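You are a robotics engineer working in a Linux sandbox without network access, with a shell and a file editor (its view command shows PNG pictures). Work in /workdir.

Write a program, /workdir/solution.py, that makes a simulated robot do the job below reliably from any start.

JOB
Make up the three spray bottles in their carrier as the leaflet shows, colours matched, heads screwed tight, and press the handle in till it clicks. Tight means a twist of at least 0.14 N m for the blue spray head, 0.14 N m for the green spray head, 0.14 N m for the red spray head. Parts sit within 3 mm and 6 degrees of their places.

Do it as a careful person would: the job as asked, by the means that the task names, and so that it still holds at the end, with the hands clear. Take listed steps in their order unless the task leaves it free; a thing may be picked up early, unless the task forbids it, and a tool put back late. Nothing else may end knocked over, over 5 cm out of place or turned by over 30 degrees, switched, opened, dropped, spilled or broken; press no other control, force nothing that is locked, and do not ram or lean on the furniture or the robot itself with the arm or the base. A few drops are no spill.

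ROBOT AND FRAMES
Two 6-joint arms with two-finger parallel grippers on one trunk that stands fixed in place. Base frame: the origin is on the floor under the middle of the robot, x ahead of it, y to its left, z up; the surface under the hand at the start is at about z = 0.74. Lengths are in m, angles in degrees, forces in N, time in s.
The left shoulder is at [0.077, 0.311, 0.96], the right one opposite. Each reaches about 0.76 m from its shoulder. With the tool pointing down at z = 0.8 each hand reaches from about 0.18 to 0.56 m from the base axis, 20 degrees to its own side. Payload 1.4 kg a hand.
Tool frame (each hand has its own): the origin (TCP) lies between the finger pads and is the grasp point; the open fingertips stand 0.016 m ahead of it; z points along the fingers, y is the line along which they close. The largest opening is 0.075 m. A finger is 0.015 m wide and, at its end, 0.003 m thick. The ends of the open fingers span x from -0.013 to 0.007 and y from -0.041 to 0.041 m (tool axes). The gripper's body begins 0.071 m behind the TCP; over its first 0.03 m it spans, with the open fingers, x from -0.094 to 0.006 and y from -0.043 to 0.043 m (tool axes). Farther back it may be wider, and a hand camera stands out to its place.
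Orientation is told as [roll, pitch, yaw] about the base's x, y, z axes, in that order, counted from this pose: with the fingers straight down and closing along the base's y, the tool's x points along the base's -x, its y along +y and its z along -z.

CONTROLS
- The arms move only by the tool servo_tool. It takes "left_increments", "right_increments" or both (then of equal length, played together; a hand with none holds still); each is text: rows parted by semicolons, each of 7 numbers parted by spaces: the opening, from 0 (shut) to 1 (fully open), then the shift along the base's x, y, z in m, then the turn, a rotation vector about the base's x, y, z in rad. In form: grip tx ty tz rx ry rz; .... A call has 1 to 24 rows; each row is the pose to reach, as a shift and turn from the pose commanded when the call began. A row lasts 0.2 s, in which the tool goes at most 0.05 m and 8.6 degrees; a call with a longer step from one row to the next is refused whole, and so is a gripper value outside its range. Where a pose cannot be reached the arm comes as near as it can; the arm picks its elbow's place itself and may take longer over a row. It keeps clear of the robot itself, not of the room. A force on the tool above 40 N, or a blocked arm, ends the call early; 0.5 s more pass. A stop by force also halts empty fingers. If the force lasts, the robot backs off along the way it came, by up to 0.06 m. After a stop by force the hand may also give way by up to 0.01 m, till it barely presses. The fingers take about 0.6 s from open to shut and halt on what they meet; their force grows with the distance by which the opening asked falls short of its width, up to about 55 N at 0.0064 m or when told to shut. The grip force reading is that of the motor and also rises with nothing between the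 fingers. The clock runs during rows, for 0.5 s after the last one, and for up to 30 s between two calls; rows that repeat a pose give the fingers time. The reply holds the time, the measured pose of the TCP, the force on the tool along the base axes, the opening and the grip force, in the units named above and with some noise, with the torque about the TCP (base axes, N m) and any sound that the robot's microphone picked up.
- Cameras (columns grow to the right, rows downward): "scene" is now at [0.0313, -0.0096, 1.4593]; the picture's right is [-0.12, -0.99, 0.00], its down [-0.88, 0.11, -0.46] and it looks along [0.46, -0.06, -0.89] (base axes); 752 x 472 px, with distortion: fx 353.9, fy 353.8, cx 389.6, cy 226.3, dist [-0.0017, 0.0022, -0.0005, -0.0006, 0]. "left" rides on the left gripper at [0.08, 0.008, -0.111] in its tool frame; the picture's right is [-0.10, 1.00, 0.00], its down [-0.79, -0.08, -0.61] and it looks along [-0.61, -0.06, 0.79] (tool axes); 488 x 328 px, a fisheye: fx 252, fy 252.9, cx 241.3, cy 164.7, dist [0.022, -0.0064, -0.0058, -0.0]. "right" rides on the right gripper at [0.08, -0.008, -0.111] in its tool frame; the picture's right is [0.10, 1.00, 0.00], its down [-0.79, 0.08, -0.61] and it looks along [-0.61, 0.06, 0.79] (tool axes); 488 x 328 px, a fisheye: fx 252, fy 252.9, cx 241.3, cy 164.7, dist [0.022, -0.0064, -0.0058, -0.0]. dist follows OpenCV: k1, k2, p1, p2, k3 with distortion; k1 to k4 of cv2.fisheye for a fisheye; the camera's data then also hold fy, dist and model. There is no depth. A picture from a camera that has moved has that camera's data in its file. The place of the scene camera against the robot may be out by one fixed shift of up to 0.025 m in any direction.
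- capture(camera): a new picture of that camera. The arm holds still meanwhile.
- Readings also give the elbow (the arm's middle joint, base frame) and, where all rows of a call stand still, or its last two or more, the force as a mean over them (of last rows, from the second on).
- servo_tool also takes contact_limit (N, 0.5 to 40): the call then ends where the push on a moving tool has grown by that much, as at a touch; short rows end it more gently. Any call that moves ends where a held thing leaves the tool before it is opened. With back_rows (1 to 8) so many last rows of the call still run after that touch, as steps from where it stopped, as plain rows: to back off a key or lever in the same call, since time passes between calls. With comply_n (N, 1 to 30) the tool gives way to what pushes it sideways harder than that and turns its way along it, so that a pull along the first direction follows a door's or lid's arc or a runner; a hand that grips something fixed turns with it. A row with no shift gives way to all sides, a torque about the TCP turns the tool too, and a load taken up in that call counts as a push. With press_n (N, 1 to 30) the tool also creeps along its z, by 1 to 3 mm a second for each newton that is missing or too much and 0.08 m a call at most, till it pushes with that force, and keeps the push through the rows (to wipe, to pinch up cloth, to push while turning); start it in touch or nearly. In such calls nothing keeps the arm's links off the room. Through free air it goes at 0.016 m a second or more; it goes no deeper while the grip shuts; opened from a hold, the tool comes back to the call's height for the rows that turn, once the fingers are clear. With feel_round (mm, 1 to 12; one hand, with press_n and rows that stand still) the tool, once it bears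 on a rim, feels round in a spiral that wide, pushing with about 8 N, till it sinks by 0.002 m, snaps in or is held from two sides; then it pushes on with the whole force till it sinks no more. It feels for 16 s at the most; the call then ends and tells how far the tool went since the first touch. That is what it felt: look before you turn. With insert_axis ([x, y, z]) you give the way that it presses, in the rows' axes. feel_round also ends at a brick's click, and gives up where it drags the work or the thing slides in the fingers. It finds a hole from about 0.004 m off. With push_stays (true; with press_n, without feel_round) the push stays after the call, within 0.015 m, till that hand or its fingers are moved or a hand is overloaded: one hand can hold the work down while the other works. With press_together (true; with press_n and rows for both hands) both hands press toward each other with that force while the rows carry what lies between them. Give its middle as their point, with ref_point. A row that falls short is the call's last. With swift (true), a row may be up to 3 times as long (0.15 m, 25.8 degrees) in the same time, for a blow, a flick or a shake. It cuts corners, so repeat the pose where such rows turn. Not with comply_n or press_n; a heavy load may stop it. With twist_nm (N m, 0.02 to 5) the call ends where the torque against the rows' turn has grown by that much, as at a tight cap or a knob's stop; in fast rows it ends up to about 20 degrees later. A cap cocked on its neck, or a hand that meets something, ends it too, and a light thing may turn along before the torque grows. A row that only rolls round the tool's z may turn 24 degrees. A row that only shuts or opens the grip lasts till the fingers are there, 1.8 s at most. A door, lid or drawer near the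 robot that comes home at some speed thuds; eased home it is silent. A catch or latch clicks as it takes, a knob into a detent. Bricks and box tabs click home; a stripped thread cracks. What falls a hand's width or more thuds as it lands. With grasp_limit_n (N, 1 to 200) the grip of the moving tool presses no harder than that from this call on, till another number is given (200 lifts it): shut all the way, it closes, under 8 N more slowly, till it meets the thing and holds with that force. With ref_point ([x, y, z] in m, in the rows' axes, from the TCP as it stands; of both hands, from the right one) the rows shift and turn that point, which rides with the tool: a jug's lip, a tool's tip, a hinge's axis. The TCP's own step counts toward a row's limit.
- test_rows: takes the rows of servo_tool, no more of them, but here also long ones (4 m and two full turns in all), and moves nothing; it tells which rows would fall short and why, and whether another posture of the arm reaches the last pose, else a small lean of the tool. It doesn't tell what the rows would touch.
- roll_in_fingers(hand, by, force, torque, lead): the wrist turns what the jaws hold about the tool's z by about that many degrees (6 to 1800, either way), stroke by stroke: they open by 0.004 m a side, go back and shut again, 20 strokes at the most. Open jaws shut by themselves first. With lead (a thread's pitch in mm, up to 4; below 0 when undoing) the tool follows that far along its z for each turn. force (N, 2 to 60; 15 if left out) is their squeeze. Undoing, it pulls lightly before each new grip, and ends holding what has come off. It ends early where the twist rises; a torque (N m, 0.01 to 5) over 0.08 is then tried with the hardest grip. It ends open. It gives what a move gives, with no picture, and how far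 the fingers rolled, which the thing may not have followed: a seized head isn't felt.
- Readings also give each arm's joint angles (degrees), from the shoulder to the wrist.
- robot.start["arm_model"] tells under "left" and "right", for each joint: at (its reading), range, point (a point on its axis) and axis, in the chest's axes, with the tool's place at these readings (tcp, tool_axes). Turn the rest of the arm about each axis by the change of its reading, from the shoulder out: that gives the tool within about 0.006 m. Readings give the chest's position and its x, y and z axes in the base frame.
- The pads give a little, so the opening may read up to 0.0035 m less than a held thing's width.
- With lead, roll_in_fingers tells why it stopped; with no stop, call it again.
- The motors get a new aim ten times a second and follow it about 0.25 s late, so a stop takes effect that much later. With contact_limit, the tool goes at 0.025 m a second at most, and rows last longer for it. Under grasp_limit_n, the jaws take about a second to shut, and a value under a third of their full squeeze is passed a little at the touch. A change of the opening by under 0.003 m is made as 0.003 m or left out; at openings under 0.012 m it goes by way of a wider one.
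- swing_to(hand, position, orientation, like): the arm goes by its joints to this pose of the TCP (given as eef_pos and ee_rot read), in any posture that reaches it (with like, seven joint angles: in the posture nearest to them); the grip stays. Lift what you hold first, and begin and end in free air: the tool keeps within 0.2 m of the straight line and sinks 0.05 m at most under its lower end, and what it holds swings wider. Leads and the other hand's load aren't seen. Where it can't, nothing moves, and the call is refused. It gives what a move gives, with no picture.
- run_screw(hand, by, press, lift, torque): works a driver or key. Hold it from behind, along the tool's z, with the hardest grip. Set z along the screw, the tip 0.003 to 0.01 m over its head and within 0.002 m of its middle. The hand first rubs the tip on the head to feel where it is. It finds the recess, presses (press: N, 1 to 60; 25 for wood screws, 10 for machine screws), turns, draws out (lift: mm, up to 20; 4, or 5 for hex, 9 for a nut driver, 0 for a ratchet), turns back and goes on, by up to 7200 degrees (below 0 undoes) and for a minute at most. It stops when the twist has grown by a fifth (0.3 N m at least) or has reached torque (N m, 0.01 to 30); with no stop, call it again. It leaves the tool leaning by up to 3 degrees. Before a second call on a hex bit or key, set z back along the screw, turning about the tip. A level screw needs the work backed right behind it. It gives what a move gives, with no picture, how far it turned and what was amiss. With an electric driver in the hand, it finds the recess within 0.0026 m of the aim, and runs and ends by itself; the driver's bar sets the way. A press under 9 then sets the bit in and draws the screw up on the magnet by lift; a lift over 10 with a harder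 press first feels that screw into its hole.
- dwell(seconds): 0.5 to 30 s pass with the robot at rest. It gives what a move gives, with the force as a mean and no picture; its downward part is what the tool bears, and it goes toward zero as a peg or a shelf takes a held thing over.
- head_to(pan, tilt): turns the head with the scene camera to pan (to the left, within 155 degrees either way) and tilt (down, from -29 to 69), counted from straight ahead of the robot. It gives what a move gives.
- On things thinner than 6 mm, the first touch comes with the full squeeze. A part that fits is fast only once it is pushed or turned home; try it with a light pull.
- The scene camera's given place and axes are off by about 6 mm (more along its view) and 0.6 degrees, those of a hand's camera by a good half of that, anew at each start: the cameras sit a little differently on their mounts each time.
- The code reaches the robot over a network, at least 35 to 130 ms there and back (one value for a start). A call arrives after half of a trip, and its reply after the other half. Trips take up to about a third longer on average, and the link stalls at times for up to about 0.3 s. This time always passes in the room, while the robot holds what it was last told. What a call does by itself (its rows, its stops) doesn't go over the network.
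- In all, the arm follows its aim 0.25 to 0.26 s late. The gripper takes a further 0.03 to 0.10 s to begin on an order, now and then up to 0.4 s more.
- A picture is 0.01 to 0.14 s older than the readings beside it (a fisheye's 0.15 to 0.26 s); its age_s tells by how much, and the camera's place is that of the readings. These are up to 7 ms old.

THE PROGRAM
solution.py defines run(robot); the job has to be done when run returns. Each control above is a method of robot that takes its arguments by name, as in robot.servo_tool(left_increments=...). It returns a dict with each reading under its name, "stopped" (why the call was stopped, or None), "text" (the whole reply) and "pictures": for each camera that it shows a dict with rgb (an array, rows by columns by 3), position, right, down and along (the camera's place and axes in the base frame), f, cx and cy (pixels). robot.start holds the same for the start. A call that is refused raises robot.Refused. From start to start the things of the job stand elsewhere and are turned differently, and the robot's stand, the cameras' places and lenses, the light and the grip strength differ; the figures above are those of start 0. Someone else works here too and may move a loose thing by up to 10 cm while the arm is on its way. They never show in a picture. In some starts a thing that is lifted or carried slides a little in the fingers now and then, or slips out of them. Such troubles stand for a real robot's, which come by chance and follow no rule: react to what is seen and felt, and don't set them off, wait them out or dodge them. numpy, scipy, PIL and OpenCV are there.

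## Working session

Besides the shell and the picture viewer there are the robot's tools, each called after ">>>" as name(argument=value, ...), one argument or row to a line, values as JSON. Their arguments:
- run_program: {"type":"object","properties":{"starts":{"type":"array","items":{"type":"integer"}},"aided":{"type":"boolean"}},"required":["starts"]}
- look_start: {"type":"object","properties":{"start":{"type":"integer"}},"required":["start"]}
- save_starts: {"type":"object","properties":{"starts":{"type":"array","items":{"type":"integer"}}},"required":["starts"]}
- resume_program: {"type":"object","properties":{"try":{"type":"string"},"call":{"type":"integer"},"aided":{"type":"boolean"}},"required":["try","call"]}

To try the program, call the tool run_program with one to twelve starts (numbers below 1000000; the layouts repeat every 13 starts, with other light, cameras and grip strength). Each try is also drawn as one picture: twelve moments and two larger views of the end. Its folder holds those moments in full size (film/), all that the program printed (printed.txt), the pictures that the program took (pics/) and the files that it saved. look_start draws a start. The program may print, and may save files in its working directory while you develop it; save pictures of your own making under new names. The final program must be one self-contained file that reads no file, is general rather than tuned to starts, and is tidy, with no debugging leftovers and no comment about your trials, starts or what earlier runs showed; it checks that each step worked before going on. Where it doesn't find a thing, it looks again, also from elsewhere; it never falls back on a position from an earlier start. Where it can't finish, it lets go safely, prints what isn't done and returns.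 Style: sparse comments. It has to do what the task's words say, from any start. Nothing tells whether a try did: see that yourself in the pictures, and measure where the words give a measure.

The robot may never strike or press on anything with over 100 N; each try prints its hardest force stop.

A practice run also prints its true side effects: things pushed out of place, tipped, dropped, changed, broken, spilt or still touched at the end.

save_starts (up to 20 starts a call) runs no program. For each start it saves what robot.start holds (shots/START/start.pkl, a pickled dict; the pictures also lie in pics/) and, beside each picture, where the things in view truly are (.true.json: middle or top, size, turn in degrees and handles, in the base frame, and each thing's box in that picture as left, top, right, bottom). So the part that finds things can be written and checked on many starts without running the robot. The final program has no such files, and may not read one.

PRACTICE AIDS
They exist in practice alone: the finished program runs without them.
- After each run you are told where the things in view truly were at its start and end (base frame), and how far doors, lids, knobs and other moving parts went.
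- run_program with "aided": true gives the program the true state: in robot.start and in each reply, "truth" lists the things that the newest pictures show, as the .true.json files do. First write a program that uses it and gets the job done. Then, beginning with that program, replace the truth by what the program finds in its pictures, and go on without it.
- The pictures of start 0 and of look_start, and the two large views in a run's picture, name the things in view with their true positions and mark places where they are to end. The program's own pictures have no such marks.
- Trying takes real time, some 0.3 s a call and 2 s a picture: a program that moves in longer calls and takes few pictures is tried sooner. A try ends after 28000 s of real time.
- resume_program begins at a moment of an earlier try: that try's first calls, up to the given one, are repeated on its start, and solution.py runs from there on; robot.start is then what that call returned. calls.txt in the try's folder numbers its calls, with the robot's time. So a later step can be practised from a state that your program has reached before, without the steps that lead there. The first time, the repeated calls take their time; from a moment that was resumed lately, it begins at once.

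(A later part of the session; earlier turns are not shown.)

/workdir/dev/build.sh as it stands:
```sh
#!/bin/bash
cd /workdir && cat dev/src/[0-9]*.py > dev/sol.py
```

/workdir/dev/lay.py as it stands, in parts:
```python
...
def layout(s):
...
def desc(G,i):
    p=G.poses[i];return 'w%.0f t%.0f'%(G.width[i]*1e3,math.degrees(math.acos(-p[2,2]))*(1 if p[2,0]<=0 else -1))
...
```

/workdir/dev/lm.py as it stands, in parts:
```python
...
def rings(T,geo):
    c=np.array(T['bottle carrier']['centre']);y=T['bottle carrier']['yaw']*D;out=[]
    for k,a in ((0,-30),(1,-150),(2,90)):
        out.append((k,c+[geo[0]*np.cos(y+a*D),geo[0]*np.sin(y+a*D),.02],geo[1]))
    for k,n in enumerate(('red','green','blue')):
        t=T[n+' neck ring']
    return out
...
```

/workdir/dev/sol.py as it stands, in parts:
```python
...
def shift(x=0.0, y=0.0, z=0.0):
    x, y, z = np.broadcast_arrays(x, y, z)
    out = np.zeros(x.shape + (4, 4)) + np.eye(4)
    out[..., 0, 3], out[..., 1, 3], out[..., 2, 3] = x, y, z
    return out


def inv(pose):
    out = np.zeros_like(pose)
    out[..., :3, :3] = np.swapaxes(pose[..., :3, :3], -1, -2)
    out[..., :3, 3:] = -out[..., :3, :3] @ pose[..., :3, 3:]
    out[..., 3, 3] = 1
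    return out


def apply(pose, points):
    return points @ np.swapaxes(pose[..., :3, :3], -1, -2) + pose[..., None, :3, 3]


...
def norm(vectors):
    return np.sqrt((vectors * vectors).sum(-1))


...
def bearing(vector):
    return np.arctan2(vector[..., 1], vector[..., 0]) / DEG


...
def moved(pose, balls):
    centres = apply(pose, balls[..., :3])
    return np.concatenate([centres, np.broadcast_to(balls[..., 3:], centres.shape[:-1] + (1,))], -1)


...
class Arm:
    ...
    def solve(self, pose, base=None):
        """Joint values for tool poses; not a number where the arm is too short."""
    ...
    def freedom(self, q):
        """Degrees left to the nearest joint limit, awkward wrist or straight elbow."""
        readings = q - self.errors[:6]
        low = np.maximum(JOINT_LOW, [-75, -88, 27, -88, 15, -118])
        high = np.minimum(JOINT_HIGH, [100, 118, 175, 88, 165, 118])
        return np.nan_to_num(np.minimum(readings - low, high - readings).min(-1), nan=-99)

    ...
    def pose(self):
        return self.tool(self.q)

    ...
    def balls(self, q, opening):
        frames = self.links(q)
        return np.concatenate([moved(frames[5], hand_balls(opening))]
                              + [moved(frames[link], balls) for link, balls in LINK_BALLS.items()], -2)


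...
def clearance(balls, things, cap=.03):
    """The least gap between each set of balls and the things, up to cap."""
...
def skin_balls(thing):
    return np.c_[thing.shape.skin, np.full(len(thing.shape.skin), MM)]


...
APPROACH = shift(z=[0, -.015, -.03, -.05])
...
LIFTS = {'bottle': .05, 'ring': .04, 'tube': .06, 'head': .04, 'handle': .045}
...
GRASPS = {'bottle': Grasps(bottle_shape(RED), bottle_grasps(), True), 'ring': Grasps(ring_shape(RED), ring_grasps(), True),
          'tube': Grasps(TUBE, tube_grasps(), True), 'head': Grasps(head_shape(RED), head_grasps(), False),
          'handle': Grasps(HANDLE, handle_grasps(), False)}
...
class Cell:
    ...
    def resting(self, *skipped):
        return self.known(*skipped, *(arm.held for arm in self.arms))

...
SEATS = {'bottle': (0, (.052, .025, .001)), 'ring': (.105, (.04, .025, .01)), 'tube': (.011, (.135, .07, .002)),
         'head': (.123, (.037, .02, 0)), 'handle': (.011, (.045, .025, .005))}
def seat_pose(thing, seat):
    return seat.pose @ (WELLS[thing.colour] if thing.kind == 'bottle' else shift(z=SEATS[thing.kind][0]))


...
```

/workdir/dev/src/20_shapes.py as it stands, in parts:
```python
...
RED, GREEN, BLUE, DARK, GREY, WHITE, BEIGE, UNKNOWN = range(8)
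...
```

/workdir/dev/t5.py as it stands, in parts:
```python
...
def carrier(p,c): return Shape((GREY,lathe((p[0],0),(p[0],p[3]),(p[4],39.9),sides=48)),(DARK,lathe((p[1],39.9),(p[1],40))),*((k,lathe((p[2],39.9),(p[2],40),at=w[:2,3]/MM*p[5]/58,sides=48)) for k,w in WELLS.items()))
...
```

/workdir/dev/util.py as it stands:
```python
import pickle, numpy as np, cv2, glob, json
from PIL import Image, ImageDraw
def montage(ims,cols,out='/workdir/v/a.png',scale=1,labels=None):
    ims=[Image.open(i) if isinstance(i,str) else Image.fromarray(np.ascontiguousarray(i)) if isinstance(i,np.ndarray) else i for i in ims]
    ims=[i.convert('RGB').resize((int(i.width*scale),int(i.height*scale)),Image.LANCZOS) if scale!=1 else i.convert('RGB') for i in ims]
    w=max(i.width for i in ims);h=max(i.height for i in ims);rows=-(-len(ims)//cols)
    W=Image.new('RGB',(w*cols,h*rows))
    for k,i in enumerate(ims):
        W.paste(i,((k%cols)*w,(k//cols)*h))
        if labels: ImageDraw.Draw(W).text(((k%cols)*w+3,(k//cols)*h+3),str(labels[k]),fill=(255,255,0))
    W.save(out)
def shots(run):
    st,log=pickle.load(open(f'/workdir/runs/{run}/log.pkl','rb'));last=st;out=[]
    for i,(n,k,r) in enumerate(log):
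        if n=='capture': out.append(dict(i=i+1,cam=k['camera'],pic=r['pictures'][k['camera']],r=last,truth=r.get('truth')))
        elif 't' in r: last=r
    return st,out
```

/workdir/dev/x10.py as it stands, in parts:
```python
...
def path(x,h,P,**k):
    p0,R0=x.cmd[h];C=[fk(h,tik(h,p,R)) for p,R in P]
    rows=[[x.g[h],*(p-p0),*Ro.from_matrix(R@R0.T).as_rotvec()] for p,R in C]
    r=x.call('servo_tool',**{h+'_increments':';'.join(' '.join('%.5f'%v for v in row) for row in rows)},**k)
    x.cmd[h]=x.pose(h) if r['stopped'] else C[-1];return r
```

```bash
cd /workdir; cat dev/src/60* dev/src/70* dev/src/80*; cat dev/lay.py dev/wrap.py dev/e1.py dev/dv.py
```

```text
# ---------------------------------------------------------------- moving and looking

PARK = np.array([-50, -20, 108, 68, 90, -20.])
HEAD_AIM = (0, 56)


def row_sizes(poses):
    """Each step between tool poses as a share of the longest step that a row may take."""
    turned = ((poses[1:, :3, :3] * poses[:-1, :3, :3]).sum((1, 2)) - 1) / 2
    return np.maximum(norm(np.diff(poses[:, :3, 3], axis=0)) / .05, np.arccos(np.clip(turned, -1, 1)) / (8.6 * DEG))


class Cell:
    """The robot and what it knows of the things round it."""

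    def __init__(self, robot):
        self.robot = robot
        self.arms = [Arm(side, robot.start) for side in ('left', 'right')]
        self.things = [Thing('trunk', 'fixture', TRUNK, pose=np.eye(4))]
        self.scene_error = np.eye(4)
        self.heard = ''

    def other(self, arm):
        return self.arms[arm is self.arms[0]]

    def known(self, *skipped):
        return [t for t in self.things if t.pose is not None and t not in skipped]

    def resting(self, *skipped):
        return self.known(*skipped, *(arm.held for arm in self.arms))

    def call(self, name, **options):
        try:
            reply = getattr(self.robot, name)(**options)
        except self.robot.Refused as refusal:
            raise Trouble(f'{name} was refused: {refusal}')
        self.heard += str(reply.get('heard', ''))
        for arm in self.arms if 't' in reply else ():
            arm.update(reply)
            if arm.held:
                arm.held.pose = arm.pose @ arm.hold
        return reply

    def send(self, arm, aims, **options):
        """Plays joint aims (as readings), one a row. Returns why the arm stopped short, if it did."""
        aims = [arm.solve(arm.command, arm.base), *aims]
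        sizes = row_sizes(arm.links(np.array(aims), arm.base)[5])
        aims = np.vstack([np.linspace(a, b, 2 + int(size * 1.03))[1:] for a, b, size in zip(aims, aims[1:], sizes)])
        poses = arm.links(aims, arm.base)[5]
        while len(poses):
            count = 24 if len(poses) <= 24 and row_sizes(poses).sum() < 19 else min(18, len(poses) - 6)
            part, poses = poses[:count], poses[count:]
            turns = Rotation.from_matrix(part[:, :3, :3] @ arm.command[:3, :3].T).as_rotvec()
            rows = np.c_[np.full(len(part), min(1, arm.jaws / FULL_OPENING)), part[:, :3, 3] - arm.command[:3, 3], turns]
            text = '; '.join(' '.join(f'{value:.5f}' for value in row) for row in rows)
            reply = self.call('servo_tool', **{arm.side + '_increments': text}, **options)
            arm.command = part[-1]
            stop = reply['stopped'] or next((key for key in reply if 'out of reach' in key), None)
            if stop:
                arm.command = read_pose(reply, arm.side)
                return stop
        return None

    def follow(self, arm, path, pace=1.0, rest=2, push=None, **options):
        """Runs along a path of joint values, leading each joint by its friction; push is the force meant on the TCP."""
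        path = np.vstack([np.linspace(a, b, 2 + int(travel(a, b) / 2))[:-1] for a, b in zip(path, path[1:])] + [path[-1]])
        effort = np.maximum(row_sizes(arm.tool(path)) / .87, abs(np.diff(path, axis=0)).max(1) / 12)
        effort = np.r_[0, np.cumsum(effort + 1e-9)] / pace
        speeds = np.ones(1)
        while speeds.sum() < effort[-1]:
            rank = np.arange(len(speeds) + 1)
            speeds = np.minimum(1, np.minimum(.5 * (rank + 1), .3 * (len(rank) - rank)))
        marks = np.cumsum(speeds) / speeds.sum() * effort[-1]
        steps = np.array([np.interp(marks, effort, column) for column in path.T]).T
        aims, last = [], path[0]
        for q in steps:
            moving = abs(q - last) > .04
            way = np.where(moving, np.sign(q - last), arm.way)
            arm.lag, arm.way, last = arm.lag + FRICTION * (way - arm.way), way, np.where(moving, q, last)
            aims.append(arm.readings_for(q) + arm.lag - (0 if push is None else arm.torques(q, push) / STIFFNESS))
        stop = self.send(arm, aims + aims[-1:] * rest, **options)
        if stop:
            arm.lag, arm.way = np.zeros(6), np.zeros(6)
        elif push is None and rest:
            arm.lag = np.clip(aims[-1] - arm.readings, -1.2, 1.2)
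        return stop

    def gap_at(self, arm, q, opening, skipped=(), cap=.03):
        other = self.other(arm)
        balls, others = arm.balls(q, opening), other.balls(other.q, other.opening)
        if arm.held:
            balls = np.concatenate([balls, moved(arm.tool(q) @ arm.hold, skin_balls(arm.held))], -2)
        gap = clearance(balls, [t for t in self.known(arm.held) if t not in skipped], cap)
        near = (cdist(balls[:, ::5, :3].reshape(-1, 3), others[::4, :3]).reshape(len(q), -1) < .16).any(1)
        gap[near] = np.minimum(gap[near], separation(balls[near], others))
        return gap

    def go(self, arm, goal, opening=None, rest=2, margins=(.018, .007)):
        """Moves through free air to these joint values."""
        if opening is not None and not arm.held:
            arm.jaws = opening
        width = max(arm.jaws, arm.opening) if arm.held or opening is None else opening
        for margin in margins:
            path = find_route(arm, goal, lambda q: self.gap_at(arm, q, width, cap=margin + .002), margin)
            if path is not None:
                arm.lag = FRICTION * arm.way
                stop = self.follow(arm, path, .8 if arm.held else 1, rest)
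                if stop:
                    raise Trouble(f'the {arm.side} arm stopped on its way: {stop}')
                return
        raise Trouble(f'the {arm.side} arm has no free way')

    def slide(self, arm, goal, pace=.3, **options):
        """Moves the tool in a straight line. Returns why it stopped short, if it did."""
        start = arm.pose
        change = twist_of(inv(start) @ goal)
        count = 2 + int(norm(change[:3]) / .01 + norm(change[3:]) / .06)
        path = arm.solve(np.array([start @ pose_of(change * part) for part in np.linspace(0, 1, count)]))
        if (arm.freedom(path[1:]) < min(-1.5, arm.freedom(path[0]))).any() or abs(np.diff(path, axis=0)).max() > 30:
            raise Trouble(f'the {arm.side} hand cannot reach that far')
        return self.follow(arm, path, pace, **options)

    def settle(self, arm, goal, point=None, tolerance=.0005):
        """Brings the tool to a pose, and with care a point (base frame) that is to ride with it."""
        point = goal[:3, 3] if point is None else point
        local = apply(inv(goal), point)
        for attempt in range(5):
            miss = point - apply(arm.pose, local)[0]
            turned = norm(twist_of(inv(arm.pose) @ goal)[3:]) / DEG
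            if norm(miss) < tolerance and turned < .7:
                break
            stop = self.slide(arm, goal if turned > .5 else shift(*miss) @ arm.pose)
            if stop:
                raise Trouble(f'the {arm.side} hand met something: {stop}')

    def set_jaws(self, arm, opening, force=None):
        arm.jaws = opening
        options = {} if force is None else {'grasp_limit_n': force}
        self.send(arm, [arm.solve(arm.command, arm.base)] * (4 if force else 2), **options)

    def park(self, *arms):
        for arm in arms:
            if travel(arm.q, PARK) > 8:
                self.go(arm, PARK, None if arm.held else FULL_OPENING, rest=0)

    def snap(self, arm=None):
        """A view from a hand's camera, or from the scene camera."""
        name = arm.side if arm else 'scene'
        picture = self.call('capture', camera=name)['pictures'][name]
        balls = np.vstack([each.balls(each.q, each.opening) for each in self.arms])
        if arm:
            return View(picture, arm.pose @ arm.mount, HAND_VIEW_NOISE, balls)
        return View(picture, self.scene_error @ picture_pose(picture), SCENE_VIEW_NOISE, balls)


# ---------------------------------------------------------------- finding things

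class Survey(Cell):
    """Finds the bench, the carrier and the parts, and keeps track of them."""

    def __init__(self, robot):
        super().__init__(robot)
        self.bench = None
        self.carrier = Thing('carrier', 'carrier', CARRIER)
        self.bottles, self.heads, self.rings = (
            {colour: Thing(f'{word} {kind}', kind, build(colour), colour) for colour, word in COLOURS.items()}
            for kind, build in (('bottle', bottle_shape), ('head', head_shape), ('ring', ring_shape)))
        self.tubes = [Thing(f'dip tube {i + 1}', 'tube', TUBE) for i in range(3)]
        self.handle = Thing('handle', 'handle', HANDLE)
        self.coloured = [*self.bottles.values(), *self.heads.values(), *self.rings.values()]
        self.fixtures = [Thing(name, 'fixture', Shape(*pieces, step=6)) for name, pieces in FIXTURES.items()]
        self.fixtures += [Thing(name, 'fixture', Shape((UNKNOWN, corners), step=500)) for name, corners in SURROUNDINGS.items()]
        self.things += [self.carrier, *self.coloured, *self.tubes, self.handle, *self.fixtures]

    def on_bench(self, place):
        depth, across, _ = apply(inv(self.bench), place)[0]
        return -.36 < depth < .27 and -.62 < across < .6 and (depth < .075 or abs(across - .03) > .2)

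    def first_look(self):
        for arm in self.arms:
            stop = self.follow(arm, np.array([arm.q, np.r_[arm.q[0], PARK[1:4], arm.q[4:]], PARK]), rest=0)
            if stop:
                raise Trouble(f'the {arm.side} arm could not draw back: {stop}')
        for pan, tilt in (HEAD_AIM, (0, 48), (-15, 56), (15, 56), (0, 64)):
            self.call('head_to', pan=pan, tilt=tilt)
            self.call('dwell', seconds=.5)
            self.scene_error = np.eye(4)
            view = self.snap()
            guess = detect_carrier(self.carrier, view, [])
            if guess and guess.score > .6:
                level = shift(*guess.pose[:3, 3]) @ rz(bearing(guess.pose[:3, 0]))
                pose = fit([Guess(self.carrier, level, spread(30, (.01, .01, 5)))], [view], [], .01)[0].pose
                self.scene_error = shift(z=BOARD_TOP - pose[2, 3])
                self.carrier.pose, view.pose = self.scene_error @ pose, self.scene_error @ view.pose
                if self.find_bench(view):
                    return view
        raise Trouble('the carrier and its bench were not found')

    def find_bench(self, view):
        guess = detect_bench(view, self.carrier)
        self.bench = shift(*guess.pose[:2, 3], BOARD_TOP) @ rz(bearing(guess.pose[:3, 0]))
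        for fixture in self.fixtures:
            fixture.pose = self.bench
        for thing, place in zip(self.tubes + [self.handle], TUBE_PLACES + [HANDLE_PLACE]):
            thing.pose = self.bench @ place
        return guess.score > .5

    def calibrate_arms(self):
        """Learns how far the readings of each arm are off, from views of the carrier."""
        sightings, middle = [], self.carrier.pose[:3, 3] + [0, 0, .04]
        for arm in self.arms:
            q = viewpoints(arm, middle, (.24, .3, .38))
            q = q[self.gap_at(arm, q, FULL_OPENING, cap=.06) > .055]
            for goal in telling_views(arm, q, self.carrier.pose, 12):
                self.go(arm, goal, FULL_OPENING, rest=4, margins=(.05, .035))
                view = self.snap(arm)
                guess = detect_carrier(self.carrier, view, self.known())
                if guess and guess.score > .6:
                    sightings.append((arm, arm.readings, view.pose, guess))
            self.go(arm, PARK, rest=0, margins=(.05, .035))
        misses, self.carrier.pose = calibrate(sightings, self.carrier.pose)
        return all(sum(miss < 8 for miss, seen in zip(misses, sightings) if seen[0] is arm) >= 8 for arm in self.arms)

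    def align_scene(self):
        view = self.snap()
        guess = detect_carrier(self.carrier, view, [])
        if not guess or guess.score < .6:
            return False
        frame = self.carrier.pose @ shift(z=.04)
        level = shift(*guess.pose[:3, 3]) @ rz(bearing(guess.pose[:3, 0]))
        pose = fit([Guess(self.carrier, level, spread(30, (.01, .01, 5)))], [view], [], .01)[0].pose
        change = self.carrier.pose @ inv(pose)
        if norm(apply(change, frame[:3, 3])[0] - frame[:3, 3]) > .03:
            return False
        self.scene_error, view.pose = change @ self.scene_error, change @ view.pose
        self.find_bench(view)
        self.scan(view)
        return True

    def scan(self, view):
        """Follows the loose coloured parts in a view, and seeks those that are missing."""
        loose = [t for t in self.coloured if t.seat is None and all(t is not arm.held for arm in self.arms)]
        for thing in loose:
            if thing.pose is not None:
                outline = Outline(view, thing.shape, thing.pose, [(t.shape, t.pose) for t in self.known(thing)])
                if outline.share > .5 and outline.match(.006)[0] < .35:
                    thing.pose = None
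        for thing in loose:
            if thing.pose is None:
                guess = self.seek(thing, view)
                thing.pose = guess and guess.pose

    def seek(self, thing, view, allowed=None):
        others = self.resting(thing)
        for guess in detect(thing, view, self.known(), allowed or self.on_bench):
            solid = [t for t in others if t.name not in ('board', 'table', 'rack')]
            if guess.score > .45 and guess.support > 15 and clearance(moved(guess.pose, skin_balls(thing)), solid) > -.009:
                return guess
        return None

    def prepare(self):
        for _ in range(3):
            self.scan(self.first_look())
            if self.calibrate_arms() and self.align_scene():
                return
            for thing in self.things[1:]:
                thing.pose = None
        raise Trouble('the arms could not be calibrated')


# ---------------------------------------------------------------- the job

# For each kind: its seated height in the frame of what takes it, and the heights over that on its way in.
SEATS = {'bottle': (0, (.052, .025, .001)), 'ring': (.105, (.04, .025, .01)), 'tube': (.011, (.135, .07, .002)),
         'head': (.123, (.037, .02, 0)), 'handle': (.011, (.045, .025, .005))}


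def seat_pose(thing, seat):
    return seat.pose @ (WELLS[thing.colour] if thing.kind == 'bottle' else shift(z=SEATS[thing.kind][0]))


class Job(Survey):

    def entries(self, thing, seat):
        """Poses of a part on its way in, for each turn in which it may go in."""
        heights = np.array(SEATS[thing.kind][1])
        ways = shift(z=heights)[None]
        if thing.kind == 'handle':
            gaps = np.array([30, 150, 270]) * DEG
            sides = np.r_[shift(.11 * np.cos(gaps), .11 * np.sin(gaps), heights[0]), shift(z=[.19])]
            ways = np.concatenate([sides[:, None], ways.repeat(4, 0)], 1)
        turns = np.r_[SPINS, SPINS @ shift(z=.0106) @ rx(180)] if thing.kind == 'ring' else SPINS
        paths = (seat_pose(thing, seat) @ ways[:, None] @ turns[:, None]).reshape(-1, *ways.shape[1:])
        near = self.resting(thing, seat, *(rider for rider in seat.riders if seat.kind == 'bottle'))
        return paths[clearance(moved(paths, skin_balls(thing)), near).min(1) > .003]
from dv import *
def layout(s):
    st=pickle.load(open(f'/workdir/shots/{s}/start.pkl','rb'));T={t['name']:t for c in ('scene','left','right') for t in json.load(open(f'/workdir/shots/{s}/pics/000_{c}.true.json'))['things']}
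    T.setdefault('blue spray head',dict(name='blue spray head',centre=[.72,-.15,.763],yaw=0,tilt=98,size=[0,0,.068]));T.setdefault('red neck ring',dict(name='ring',centre=[.37,.15,.754],yaw=0,tilt=0,size=[0,0,.011]))
    class R: start=st
    j=Job(R);h=T['carrying handle'];j.bench=shift(*h['centre'][:2],BOARD_TOP)@rz(h['yaw']+90)@shift(.005,.22)
    for f in j.fixtures: f.pose=j.bench
    for t,p in zip(j.tubes+[j.handle],TUBE_PLACES+[HANDLE_PLACE]): t.pose=j.bench@p
    j.carrier.pose=tpose(T['bottle carrier'])
    p=st['pictures']['scene'];v=View(p,picture_pose(p),SCENE_VIEW_NOISE,np.vstack([a.balls(a.q,.075) for a in j.arms]))
    for t in j.coloured:
        tt=T[t.name.replace(' ',' neck ' if t.kind=='ring' else ' spray ')];t.pose=tpose(tt)
        if t.pose is None:
            C=[shift(*tt['centre'])@R@shift(*-t.shape.centre) for R in ([rz(tt['yaw']+180)@rx(k*tt['tilt']) for k in (1,-1)] if t.kind=='head' else [rz(tt['yaw']+k)@ry(90) for k in (0,180)] if t.kind=='bottle' else [np.eye(4)])]
            t.pose=max(C,key=lambda c:Outline(v,t.shape,c,[]).match(.04)[0])
            if t.kind=='ring': t.pose[2,3]=.749
    for a in j.arms: a.readings=PARK.copy()
    return j
def desc(G,i):
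    p=G.poses[i];return 'w%.0f t%.0f'%(G.width[i]*1e3,math.degrees(math.acos(-p[2,2]))*(1 if p[2,0]<=0 else -1))
if __name__=='__main__':
  print({k:len(g.poses) for k,g in GRASPS.items()})
  for s in map(int,sys.argv[1:]):
    j=layout(s);out=[];t0=time.time()
    order=sorted(COLOURS,key=lambda c:-norm((j.carrier.pose@WELLS[c])[:2,3]-j.arms[0].base[:2]))
    order2=sorted(COLOURS,key=lambda c:-norm((j.carrier.pose@WELLS[c])[:2,3]-j.arms[1].base[:2]))
    steps=[(j.bottles[c],j.carrier) for c in order]+[(j.rings[c],j.bottles[c]) for c in order]+[(t,j.bottles[c]) for t,c in zip(j.tubes,order)]+[(j.heads[c],j.bottles[c]) for c in order2]+[(j.handle,j.carrier)]
    for t,seat in steps:
        P=Plan(j,t,j.entries(t,seat));c,arm,i=P.pick(j.arms);G=P.grasps
        if c==np.inf: out.append(f'{t.name[0]}{t.kind[:2]} FAIL pick{[round(P.pick_costs(a).min(),1) for a in j.arms]} place{[round(P.placing[a].min(),1) for a in j.arms]}')
        else:
            d=f'{t.name[0]}{t.kind[:2]} {c:.1f}{arm.side[0].upper()} {desc(G,i)}'
            if P.pick_costs(arm)[i]+P.placing[arm][i]>c+1e-6:
                H=[P.hand_over(arm,G.poses[i],G.width[i],h) for h in (1,2)];k=int(H[1][0]<H[0][0]);d+='>'*(k+1)+desc(G,H[k][2])
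            out.append(d)
        t.pose=seat_pose(t,seat)@(rz(bearing(WELLS[t.colour][:3,3])-bearing((inv(j.carrier.pose)@seat.pose)[:3,0]))@shift(z=-.006) if t.kind=='head' else np.eye(4));t.seat=seat;seat.riders.append(t)
    print(s,'%.0fs'%(time.time()-t0),' | '.join(out).replace('np.float64',''))


# ======== development wrapper ========
import os, pickle, time, json, traceback
np.set_printoptions(precision=2, suppress=True, linewidth=200)
cv2.setNumThreads(1)
class Tap:
    def __init__(s, robot):
        s.rb = robot; s.start = robot.start; s.Refused = robot.Refused; s.n = 0; s.truth = {}; s.f = open('calls.pkl', 'wb'); s.last = None
        pickle.dump(robot.start, s.f)
    def __getattr__(s, name):
        def call(**k):
            s.n += 1
            r = getattr(s.rb, name)(**k)
            for t in r.get('truth') or []: s.truth[t['name'] + (str(t['centre']) if 'tube' in t['name'] else '')] = t
            s.last = r
            small = {a: b for a, b in r.items() if a not in ('text', 'pictures')}
            small['pictures'] = {c: {a: (cv2.imencode('.png', b)[1] if a == 'rgb' else b) for a, b in p.items()} for c, p in r.get('pictures', {}).items()}
            pickle.dump((name, k, small), s.f); s.f.flush()
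            return r
        return call
def state(job):
    return dict(errors=[a.errors for a in job.arms], mounts=[a.given_mount for a in job.arms], things={t.name: (t.pose, t.seat and t.seat.name) for t in job.things}, bench=job.bench, scene=job.scene_error)
def run(robot):
    tap = Tap(robot); job = Survey(tap); t0 = time.time()
    cal = globals()['calibrate']
    def spy(s, p):
        m, c = cal(s, p); print('misses', m.round(1)); return m, c
    globals()['calibrate'] = spy
    try: job.prepare()
    except Exception: traceback.print_exc()
    pickle.dump(state(job), open('state.pkl', 'wb'))
    T = {t['name'].replace('spray ', '').replace('neck ', '').replace('bottle carrier', 'carrier').replace('carrying ', ''): np.array(t['centre']) for t in tap.truth.values()}
    off = job.carrier.centre - T['carrier']
    print(tap.n, 'calls %.0fs cpu %.0f' % (time.time() - t0, time.process_time()), off * 1e3, {t.name: None if t.pose is None else round(norm(t.centre - off - T.get(t.name, 0)) * 1e3) for t in job.coloured + [job.handle]})
import sys,time,pickle,json;sys.path.insert(0,'/workdir/dev')
from sol import *
from util import montage,shots
np.set_printoptions(precision=3,suppress=True,linewidth=170)
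def tpose(t):
    n=t['name'];c=np.array(t['centre']);h=t['size'][2]/2
    if 'carrier' in n: return shift(*c)@rz(t['yaw'])@shift(z=-.02)
    if t['tilt']<2 and 'head' in n: return shift(*c)@rz(t['yaw']+180)@shift(-.009,0,-h)
    if t['tilt']<2: return shift(*c)@rz(t['yaw'])@shift(z=-h)
    return None
def draw(view,items,others=(),zoom=2,crop=None,edges=False):
    im=cv2.resize(view.rgb,None,fx=zoom,fy=zoom,interpolation=cv2.INTER_CUBIC);P=[]
    for shape,pose in items:
        o=Outline(view,shape,pose,[x for x in list(items)+list(others) if x[1] is not pose]);P+=list(o.pixels)
        for p,c in zip(o.pixels,o.channel): cv2.circle(im,tuple(((p+.5)*zoom*8-4).astype(int).tolist()),8,[(0,255,255),(255,0,255),(255,255,0),(255,128,0),(0,0,255)][c],-1,cv2.LINE_AA,3)
    if crop and len(P):
        c=((np.min(P,0)+np.max(P,0))/2*zoom).astype(int);im=cv2.getRectSubPix(im,(crop,crop),tuple(map(float,c)))
    return im
def calls(run):
    f=open(f'/workdir/runs/{run}/calls.pkl','rb');st=pickle.load(f);L=[]
    while True:
        try: L.append(pickle.load(f))
        except Exception: return st,L
def pic(p): return {**p,'rgb':cv2.imdecode(p['rgb'],1)}
def odd(r): return {k:v for k,v in r.items() if v and not k.startswith(('left_','right_','chest','head pan')) and k not in('t','truth','pictures') and 'allow' not in k}
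def rows(k): return [(h,np.array([[float(x) for x in r.split()] for r in k[h+'_increments'].split(';')])) for h in('left','right') if h+'_increments' in k][0]
```

```bash
cd /workdir; cat dev/util.py | head -80
```

```text
import pickle, numpy as np, cv2, glob, json
from PIL import Image, ImageDraw
def montage(ims,cols,out='/workdir/v/a.png',scale=1,labels=None):
    ims=[Image.open(i) if isinstance(i,str) else Image.fromarray(np.ascontiguousarray(i)) if isinstance(i,np.ndarray) else i for i in ims]
    ims=[i.convert('RGB').resize((int(i.width*scale),int(i.height*scale)),Image.LANCZOS) if scale!=1 else i.convert('RGB') for i in ims]
    w=max(i.width for i in ims);h=max(i.height for i in ims);rows=-(-len(ims)//cols)
    W=Image.new('RGB',(w*cols,h*rows))
    for k,i in enumerate(ims):
        W.paste(i,((k%cols)*w,(k//cols)*h))
        if labels: ImageDraw.Draw(W).text(((k%cols)*w+3,(k//cols)*h+3),str(labels[k]),fill=(255,255,0))
    W.save(out)
def shots(run):
    st,log=pickle.load(open(f'/workdir/runs/{run}/log.pkl','rb'));last=st;out=[]
    for i,(n,k,r) in enumerate(log):
        if n=='capture': out.append(dict(i=i+1,cam=k['camera'],pic=r['pictures'][k['camera']],r=last,truth=r.get('truth')))
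        elif 't' in r: last=r
    return st,out
```

View /workdir/start0/pics/000_scene.png

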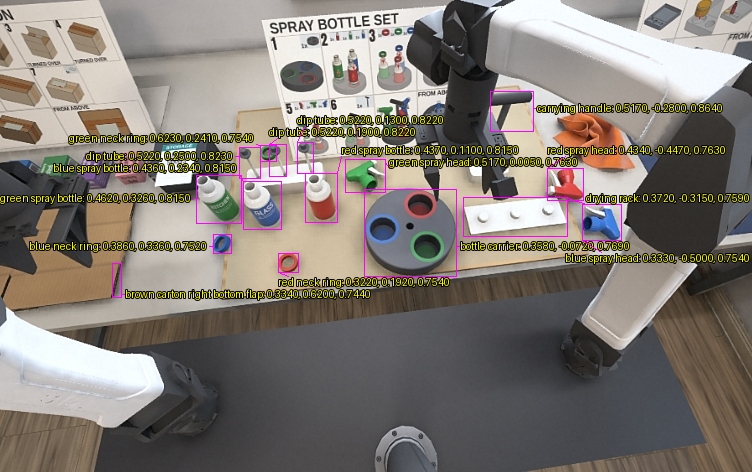

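```bash
cd /workdir; export OMP_NUM_THREADS=1; dev/build.sh; cat > /tmp/t.py <<'E'
import sys;sys.path.insert(0,'/workdir/dev')
from lay import *
j=layout(0)
t=j.bottles[RED];seat=j.carrier
print(j.carrier.pose, j.bench)
paths=(seat_pose(t,seat)@shift(z=np.array(SEATS['bottle'][1])))
for o in j.resting(t,seat): print(o.name,clearance(moved(paths,skin_balls(t)),[o]))
E
python /tmp/t.py
```

```text
[[ 1.     0.017  0.     0.358]
 [-0.017  1.     0.    -0.072]
 [ 0.     0.     1.     0.749]
 [ 0.     0.     0.     1.   ]] [[ 1.     0.     0.     0.522]
 [ 0.     1.     0.    -0.06 ]
 [ 0.     0.     1.     0.749]
 [ 0.     0.     0.     1.   ]]
trunk [0.03 0.03 0.03]
green bottle [0.03 0.03 0.03]
blue bottle [0.03 0.03 0.03]
red head [0.03 0.03 0.03]
green head [0.03 0.03 0.03]
blue head [0.03 0.03 0.03]
red ring [0.03 0.03 0.03]
green ring [0.03 0.03 0.03]
blue ring [0.03 0.03 0.03]
dip tube 1 [0.03 0.03 0.03]
dip tube 2 [0.03 0.03 0.03]
dip tube 3 [0.03 0.03 0.03]
handle [0.03 0.03 0.03]
board [0.03  0.029 0.005]
tube stand [0.03 0.03 0.03]
handle stand [0.03 0.03 0.03]
rack [0.03 0.03 0.03]
leaflet [0.03 0.03 0.03]
feeder [0.03 0.03 0.03]
table [0.03  0.03  0.014]
wall [0.03 0.03 0.03]
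left clutter [0.03 0.03 0.03]
right clutter [0.03 0.03 0.03]
left leaflet [0.03 0.03 0.03]
right leaflet [0.03 0.03 0.03]
```

```bash
cd /workdir; export OMP_NUM_THREADS=1; sed -i 's/near = self.resting(thing, seat, \*(rider for rider in seat.riders if seat.kind == .bottle.))/near = self.resting(thing, seat, self.carrier, *(seat.riders if seat.kind == '"'bottle'"' else ()))/' dev/src/80_job.py; dev/build.sh; (timeout 550 python dev/lay.py 0 1 2 3 4 5 6 > /tmp/a.txt 2>&1 & timeout 550 python dev/lay.py 7 8 9 10 11 12 > /tmp/b.txt 2>&1; wait); cat /tmp/a.txt /tmp/b.txt
```

```text
{'bottle': 1032, 'ring': 816, 'tube': 936, 'head': 276, 'handle': 200}
0 2s rbo 0.7R w25 t60 | gbo 0.7L w25 t20 | bbo 0.6L w25 t10 | rri 2.1R w39 t30 | gri FAIL pick[(inf), (inf)] place[(0.5), (0.4)] | bri 1.5L w39 t-30 | dtu 1.4L w12 t40 | dtu 1.4L w12 t30 | dtu 1.3L w12 t30 | bhe 5.1R w33 t135>w24 t60 | rhe 2.4R w33 t-60 | ghe 6.7L w33 t90>w24 t20 | hha 0.6R w21 t15
1 2s rbo 0.7R w25 t60 | gbo 0.7L w25 t20 | bbo 0.6L w25 t10 | rri 2.1L w39 t30 | gri 2.1L w39 t20 | bri 1.5L w39 t-30 | dtu 1.4L w12 t40 | dtu 1.4L w12 t40 | dtu 1.3L w12 t30 | rhe 5.2R w33 t-90>w24 t-50 | bhe 2.3R w33 t-45 | ghe FAIL pick[(inf), (inf)] place[(0.3), (0.3)] | hha FAIL pick[(inf), (0.1)] place[(0.3), (0.3)]
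2 2s bbo 0.7L w25 t20 | rbo 0.6L w25 t20 | gbo 0.7L w25 t40 | bri 2.1L w39 t20 | rri 1.3L w39 t30 | gri 2.0L w39 t-30 | dtu 1.4L w12 t40 | dtu 1.3L w12 t30 | dtu 1.3L w12 t30 | bhe 5.6R w33 t135>w24 t70 | ghe 0.4R w24 t30 | rhe 2.3R w33 t-60 | hha 0.5R w21 t33
3 5s gbo 5.9L w52 t105>w25 t60 | rbo 5.1L w52 t90>w25 t30 | bbo 0.6L w25 t20 | gri FAIL pick[(inf), (inf)] place[(0.6), (0.6)] | rri 2.1L w39 t20 | bri 2.1L w39 t20 | dtu 1.4L w12 t50 | dtu 1.4L w12 t30 | dtu 1.3L w12 t30 | rhe 5.1R w33 t135>w24 t70 | ghe 8.1R w33 t-45>w20 t-40 | bhe 3.2R w33 t-45 | hha 0.6R w21 t33
4 2s rbo 0.7R w25 t70 | bbo 0.7R w25 t60 | gbo 0.7R w25 t70 | rri 2.2R w39 t30 | bri 2.3R w39 t50 | gri 2.1R w39 t30 | dtu 1.5R w12 t60 | dtu 1.5R w12 t70 | dtu 1.4L w12 t50 | bhe FAIL pick[(inf), (inf)] place[(0.4), (0.4)] | rhe 5.2R w33 t135>w24 t70 | ghe 6.0R w33 t105>w24 t40 | hha FAIL pick[(inf), (inf)] place[(0.4), (0.4)]
5 2s bbo 0.8L w25 t50 | rbo 0.7L w25 t60 | gbo 0.7R w25 t20 | bri 2.2R w39 t40 | rri 2.1R w39 t10 | gri 2.1R w39 t20 | dtu 1.5R w12 t50 | dtu 1.5L w12 t50 | dtu 1.4L w12 t40 | bhe 5.4R w33 t105>w24 t50 | ghe 5.0R w33 t105>w24 t30 | rhe 3.6R w33 t-60 | hha 0.7R w21 t15
6 4s gbo 4.9L w52 t90>w25 t10 | bbo 0.7L w25 t60 | rbo 0.7L w25 t70 | gri 2.1R w39 t20 | bri 2.2R w39 t30 | rri 2.1R w39 t20 | dtu 1.5R w12 t50 | dtu 1.5L w12 t50 | dtu 1.4L w12 t40 | ghe 5.5R w33 t-90>w24 t60 | rhe 2.9R w33 t-60 | bhe 6.9R w33 t-105>w24 t-50 | hha 1.0R w21 t15
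{'bottle': 1032, 'ring': 816, 'tube': 936, 'head': 276, 'handle': 200}
7 3s gbo 4.9L w52 t90>w25 t10 | rbo 0.7R w25 t60 | bbo 0.6R w25 t10 | gri 2.1R w39 t-20 | rri 2.1R w39 t20 | bri 2.3L w39 t50 | dtu 1.4R w12 t40 | dtu 1.4R w12 t40 | dtu 1.5R w12 t50 | rhe FAIL pick[(inf), (inf)] place[(0.4), (0.3)] | ghe 5.5R w33 t135>w24 t70 | bhe 4.4R w33 t-75 | hha 0.5R w21 t33
8 3s bbo 0.7L w25 t60 | rbo 0.7L w25 t60 | gbo 0.7L w25 t60 | bri 2.2R w39 t30 | rri 2.1R w39 t-20 | gri 2.1R w39 t-30 | dtu 1.5R w12 t50 | dtu 1.5R w12 t60 | dtu 1.4L w12 t50 | bhe 5.6R w33 t-105>w24 t90 | ghe 5.5R w33 t120>w24 t50 | rhe 5.5R w33 t105>w24 t60 | hha 1.0R w21 t-33
9 2s rbo 0.7R w25 t70 | bbo 0.7L w25 t50 | gbo 0.7R w25 t70 | rri 2.2R w39 t30 | bri 2.3L w39 t40 | gri 2.1R w39 t30 | dtu 1.5R w12 t60 | dtu 1.5R w12 t60 | dtu 1.4L w12 t40 | bhe FAIL pick[(inf), (inf)] place[(0.4), (0.4)] | rhe 0.5R w24 t60 | ghe 3.8R w33 t-45 | hha 5.8R w14 t90>w21 t64
10 2s rbo 0.7L w25 t60 | gbo 0.7L w25 t60 | bbo 0.7L w25 t50 | rri 2.1R w39 t20 | gri 2.0R w39 t-20 | bri FAIL pick[(inf), (inf)] place[(0.7), (0.5)] | dtu 1.4R w12 t40 | dtu 1.4L w12 t50 | dtu 1.4L w12 t50 | bhe 5.7R w33 t-90>w24 t90 | rhe FAIL pick[(inf), (inf)] place[(0.4), (0.3)] | ghe 7.0R w33 t-105>w24 t90 | hha 0.5R w21 t33
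11 3s bbo 0.7R w25 t60 | rbo 0.7L w25 t60 | gbo 0.7L w25 t20 | bri 2.3L w39 t40 | rri 2.1R w39 t30 | gri 2.1R w39 t20 | dtu 1.5L w12 t60 | dtu 1.4L w12 t50 | dtu 1.4L w12 t40 | bhe 5.8R w33 t-90>w24 t50 | ghe 5.1R w33 t-90>w24 t-40 | rhe 5.5R w33 t-120>w24 t-50 | hha FAIL pick[(inf), (0.1)] place[(0.3), (0.3)]
12 2s bbo 0.7L w25 t60 | rbo 0.7L w25 t60 | gbo 0.7L w25 t60 | bri 2.3R w39 t50 | rri 2.2L w39 t50 | gri 2.1R w39 t20 | dtu 1.5R w12 t70 | dtu 1.5L w12 t60 | dtu 1.4L w12 t50 | bhe 5.6R w33 t-105>w24 t60 | ghe 3.5R w33 t90 | rhe 5.3R w33 t-75>w24 t80 | hha 7.3R w14 t-70>w21 t47
```

```bash
cd /workdir; export OMP_NUM_THREADS=1; cat > dev/why.py <<'E'
from lay import *
def why(j,t,G=None):
    G=G or GRASPS[t.kind];obs=j.resting(t)
    print(t.name,t.centre,'yaw',round(bearing(t.pose[:3,0])),'bench',apply(inv(j.bench),t.centre)[0],[round(norm((t.centre-a.base)[:2]),3) for a in j.arms])
    for a in j.arms:
        tools=t.pose@G.poses;tools=np.concatenate([(shift(z=LIFTS[t.kind])@tools)[:,None],tools[:,None]@APPROACH],1)
        q=a.solve(tools);fr=a.freedom(q).min(1);ok=np.flatnonzero(fr>-5)
        if not len(ok): print(' ',a.side,'unreach');continue
        B=a.balls(q[ok],G.opening[ok][:,None])
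        gaps=np.array([clearance(B,[o],.02).min(1) for o in obs])
        g=gaps.min(0);best=-99
        for k in np.argsort(-g):
            if fr[ok[k]]>best+1 :
                best=fr[ok[k]];T=tools[ok[k],1];print('  ',a.side,'gap %.1f'%(g[k]*1e3),obs[gaps[:,k].argmin()].name,'free %.0f'%best,desc(G,ok[k]),'z',T[:3,2].round(2),'y',T[:3,1].round(2),q[ok[k],1].round())
                if best>6: break
if __name__=='__main__':
  for s,n in [(0,'green ring'),(1,'green head'),(3,'green ring'),(4,'blue head'),(4,'handle'),(7,'red head'),(9,'blue head'),(10,'blue ring'),(10,'red head')]:
    j=layout(s);t=[t for t in j.things if t.name==n][0]
    for b in j.bottles.values(): b.pose=seat_pose(b,j.carrier)
    if t.kind!='ring':
        for b in j.tubes+list(j.rings.values()): b.pose=None
    if t.kind=='handle':
        for b in j.heads.values(): b.pose=None
    print(s,end=' ');why(j,t)
E
python dev/why.py
```

```text
0 green ring [0.623 0.241 0.754] yaw 153 bench [0.101 0.301 0.005] [np.float64(0.566), np.float64(0.781)]
   left gap -5.3 leaflet free 28 w39 t30 z [ 0.37 -0.33 -0.87] y [0.67 0.74 0.  ] [  3.  63.  58.  35.  72. -35.]
  right unreach
1 green head [ 0.469 -0.178  0.766] yaw -131 bench [-0.109 -0.149  0.017] [np.float64(0.629), np.float64(0.427)]
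   left gap -17.1 carrier free 7 w33 t135 z [ 0.96  0.07 -0.27] y [0.26 0.12 0.96] [ 65.  84.  48.  -4. 154. -49.]
   right gap 2.3 rack free 1 w33 t-90 z [-0.09  0.08 -0.99] y [-0.66 -0.75  0.  ] [  23.   43.   92.   48.   84. -116.]
   right gap -1.9 green bottle free 7 w33 t-105 z [ 0.11 -0.09 -0.99] y [-0.66 -0.75  0.  ] [  29.   40.  101.   36.   97. -111.]
3 green ring [0.595 0.276 0.754] yaw -166 bench [0.073 0.286 0.005] [np.float64(0.536), np.float64(0.786)]
   left gap -5.3 dip tube 3 free 12 w39 t-10 z [ 0.04 -0.17 -0.98] y [-0.97 -0.24  0.  ] [-5. 71. 44. 64. 80. 99.]
  right unreach
4 blue head [ 0.702 -0.064  0.763] yaw 44 bench [-0.034 -0.128  0.014] [np.float64(0.738), np.float64(0.684)]
   left gap -36.9 red bottle free 3 w33 t-120 z [ 0.92  0.25 -0.29] y [-0.28 -0.08 -0.96] [ 38.  87.  45. -16. 140. 112.]
   left gap -45.5 carrier free 15 w33 t-120 z [ 0.97  0.25 -0.07] y [-0.1   0.1  -0.99] [ 39.  96.  42. -41. 143.  88.]
   right gap -16.5 carrier free 25 w33 t105 z [ 0.6   0.36 -0.71] y [0.58 0.42 0.7 ] [15. 73. 52. 11. 79. 75.]
4 handle [ 0.787 -0.11   0.864] yaw 134 bench [-0.005 -0.22   0.115] [np.float64(0.835), np.float64(0.751)]
  left unreach
   right gap -1.0 rack free 24 w14 t90 z [0.97 0.24 0.  ] y [-0.24  0.97  0.  ] [ 15.  77.  51. -37.  91.  -0.]
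7 red head [ 0.392 -0.516  0.772] yaw -90 bench [-0.135 -0.292  0.023] [np.float64(0.881), np.float64(0.396)]
  left unreach
   right gap -0.9 rack free 39 w33 t120 z [ 0.31 -0.   -0.95] y [ 0.  1. -0.] [-35.  30. 114.  21.  80. -33.]
9 blue head [ 0.72  -0.15   0.763] yaw 180 bench [-0.069 -0.205  0.014] [np.float64(0.799), np.float64(0.677)]
  left unreach
   right gap -33.1 carrier free 1 w20 t-80 z [0.98 0.17 0.02] y [ 0.    0.14 -0.99] [ 17.  86.  77. -75.  97. -82.]
   right gap -34.4 table free 10 w24 t-80 z [0.98 0.17 0.02] y [ 0.    0.14 -0.99] [ 16.  92.  62. -65.  96. -82.]
10 blue ring [0.592 0.115 0.754] yaw -18 bench [0.08  0.284 0.005] [np.float64(0.563), np.float64(0.675)]
   left gap -4.7 tube stand free 3 w39 t-10 z [ 0.04 -0.17 -0.98] y [-0.98 -0.21  0.  ] [ 12.  74.  38.  64.  81. 115.]
   left gap -6.2 tube stand free 5 w39 t-20 z [ 0.07 -0.33 -0.94] y [-0.98 -0.21  0.  ] [ 10.  69.  51.  52.  71. 113.]
   left gap -7.9 dip tube 3 free 38 w39 t30 z [ 0.42 -0.27 -0.87] y [0.54 0.84 0.  ] [ 18.  59.  67.  25.  82. -13.]
   right gap -17.9 leaflet free 14 w39 t50 z [ 0.42  0.64 -0.64] y [-0.84  0.54  0.  ] [ 35.  77.  42.  14.  73. -15.]
10 red head [ 0.394 -0.393  0.767] yaw 91 bench [-0.1   -0.23   0.018] [np.float64(0.769), np.float64(0.347)]
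   left gap -22.4 board free 5 w20 t-40 z [ 0.78 -0.63 -0.05] y [-0.07 -0.   -1.  ] [ 69. 102.  32. -40. 120.  94.]
   left gap -43.5 carrier free 9 w20 t80 z [ 0.19 -0.98 -0.01] y [0.07 0.   1.  ] [ 65. 101.  36. -46.  76. -86.]
   right gap 0.1 board free 47 w33 t-60 z [ 0.44  0.23 -0.87] y [0.   0.97 0.26] [-25.  31. 119.  11.  67. -17.]
```

```bash
cd /workdir; export OMP_NUM_THREADS=1; python - <<'E'
import sys;sys.path.insert(0,'dev')
from util import *
montage([f'shots/{s}/pics/000_scene.png' for s in (1,3,4,7,9,10)],2,labels=[1,3,4,7,9,10])
E
```

```text
(no output)
```

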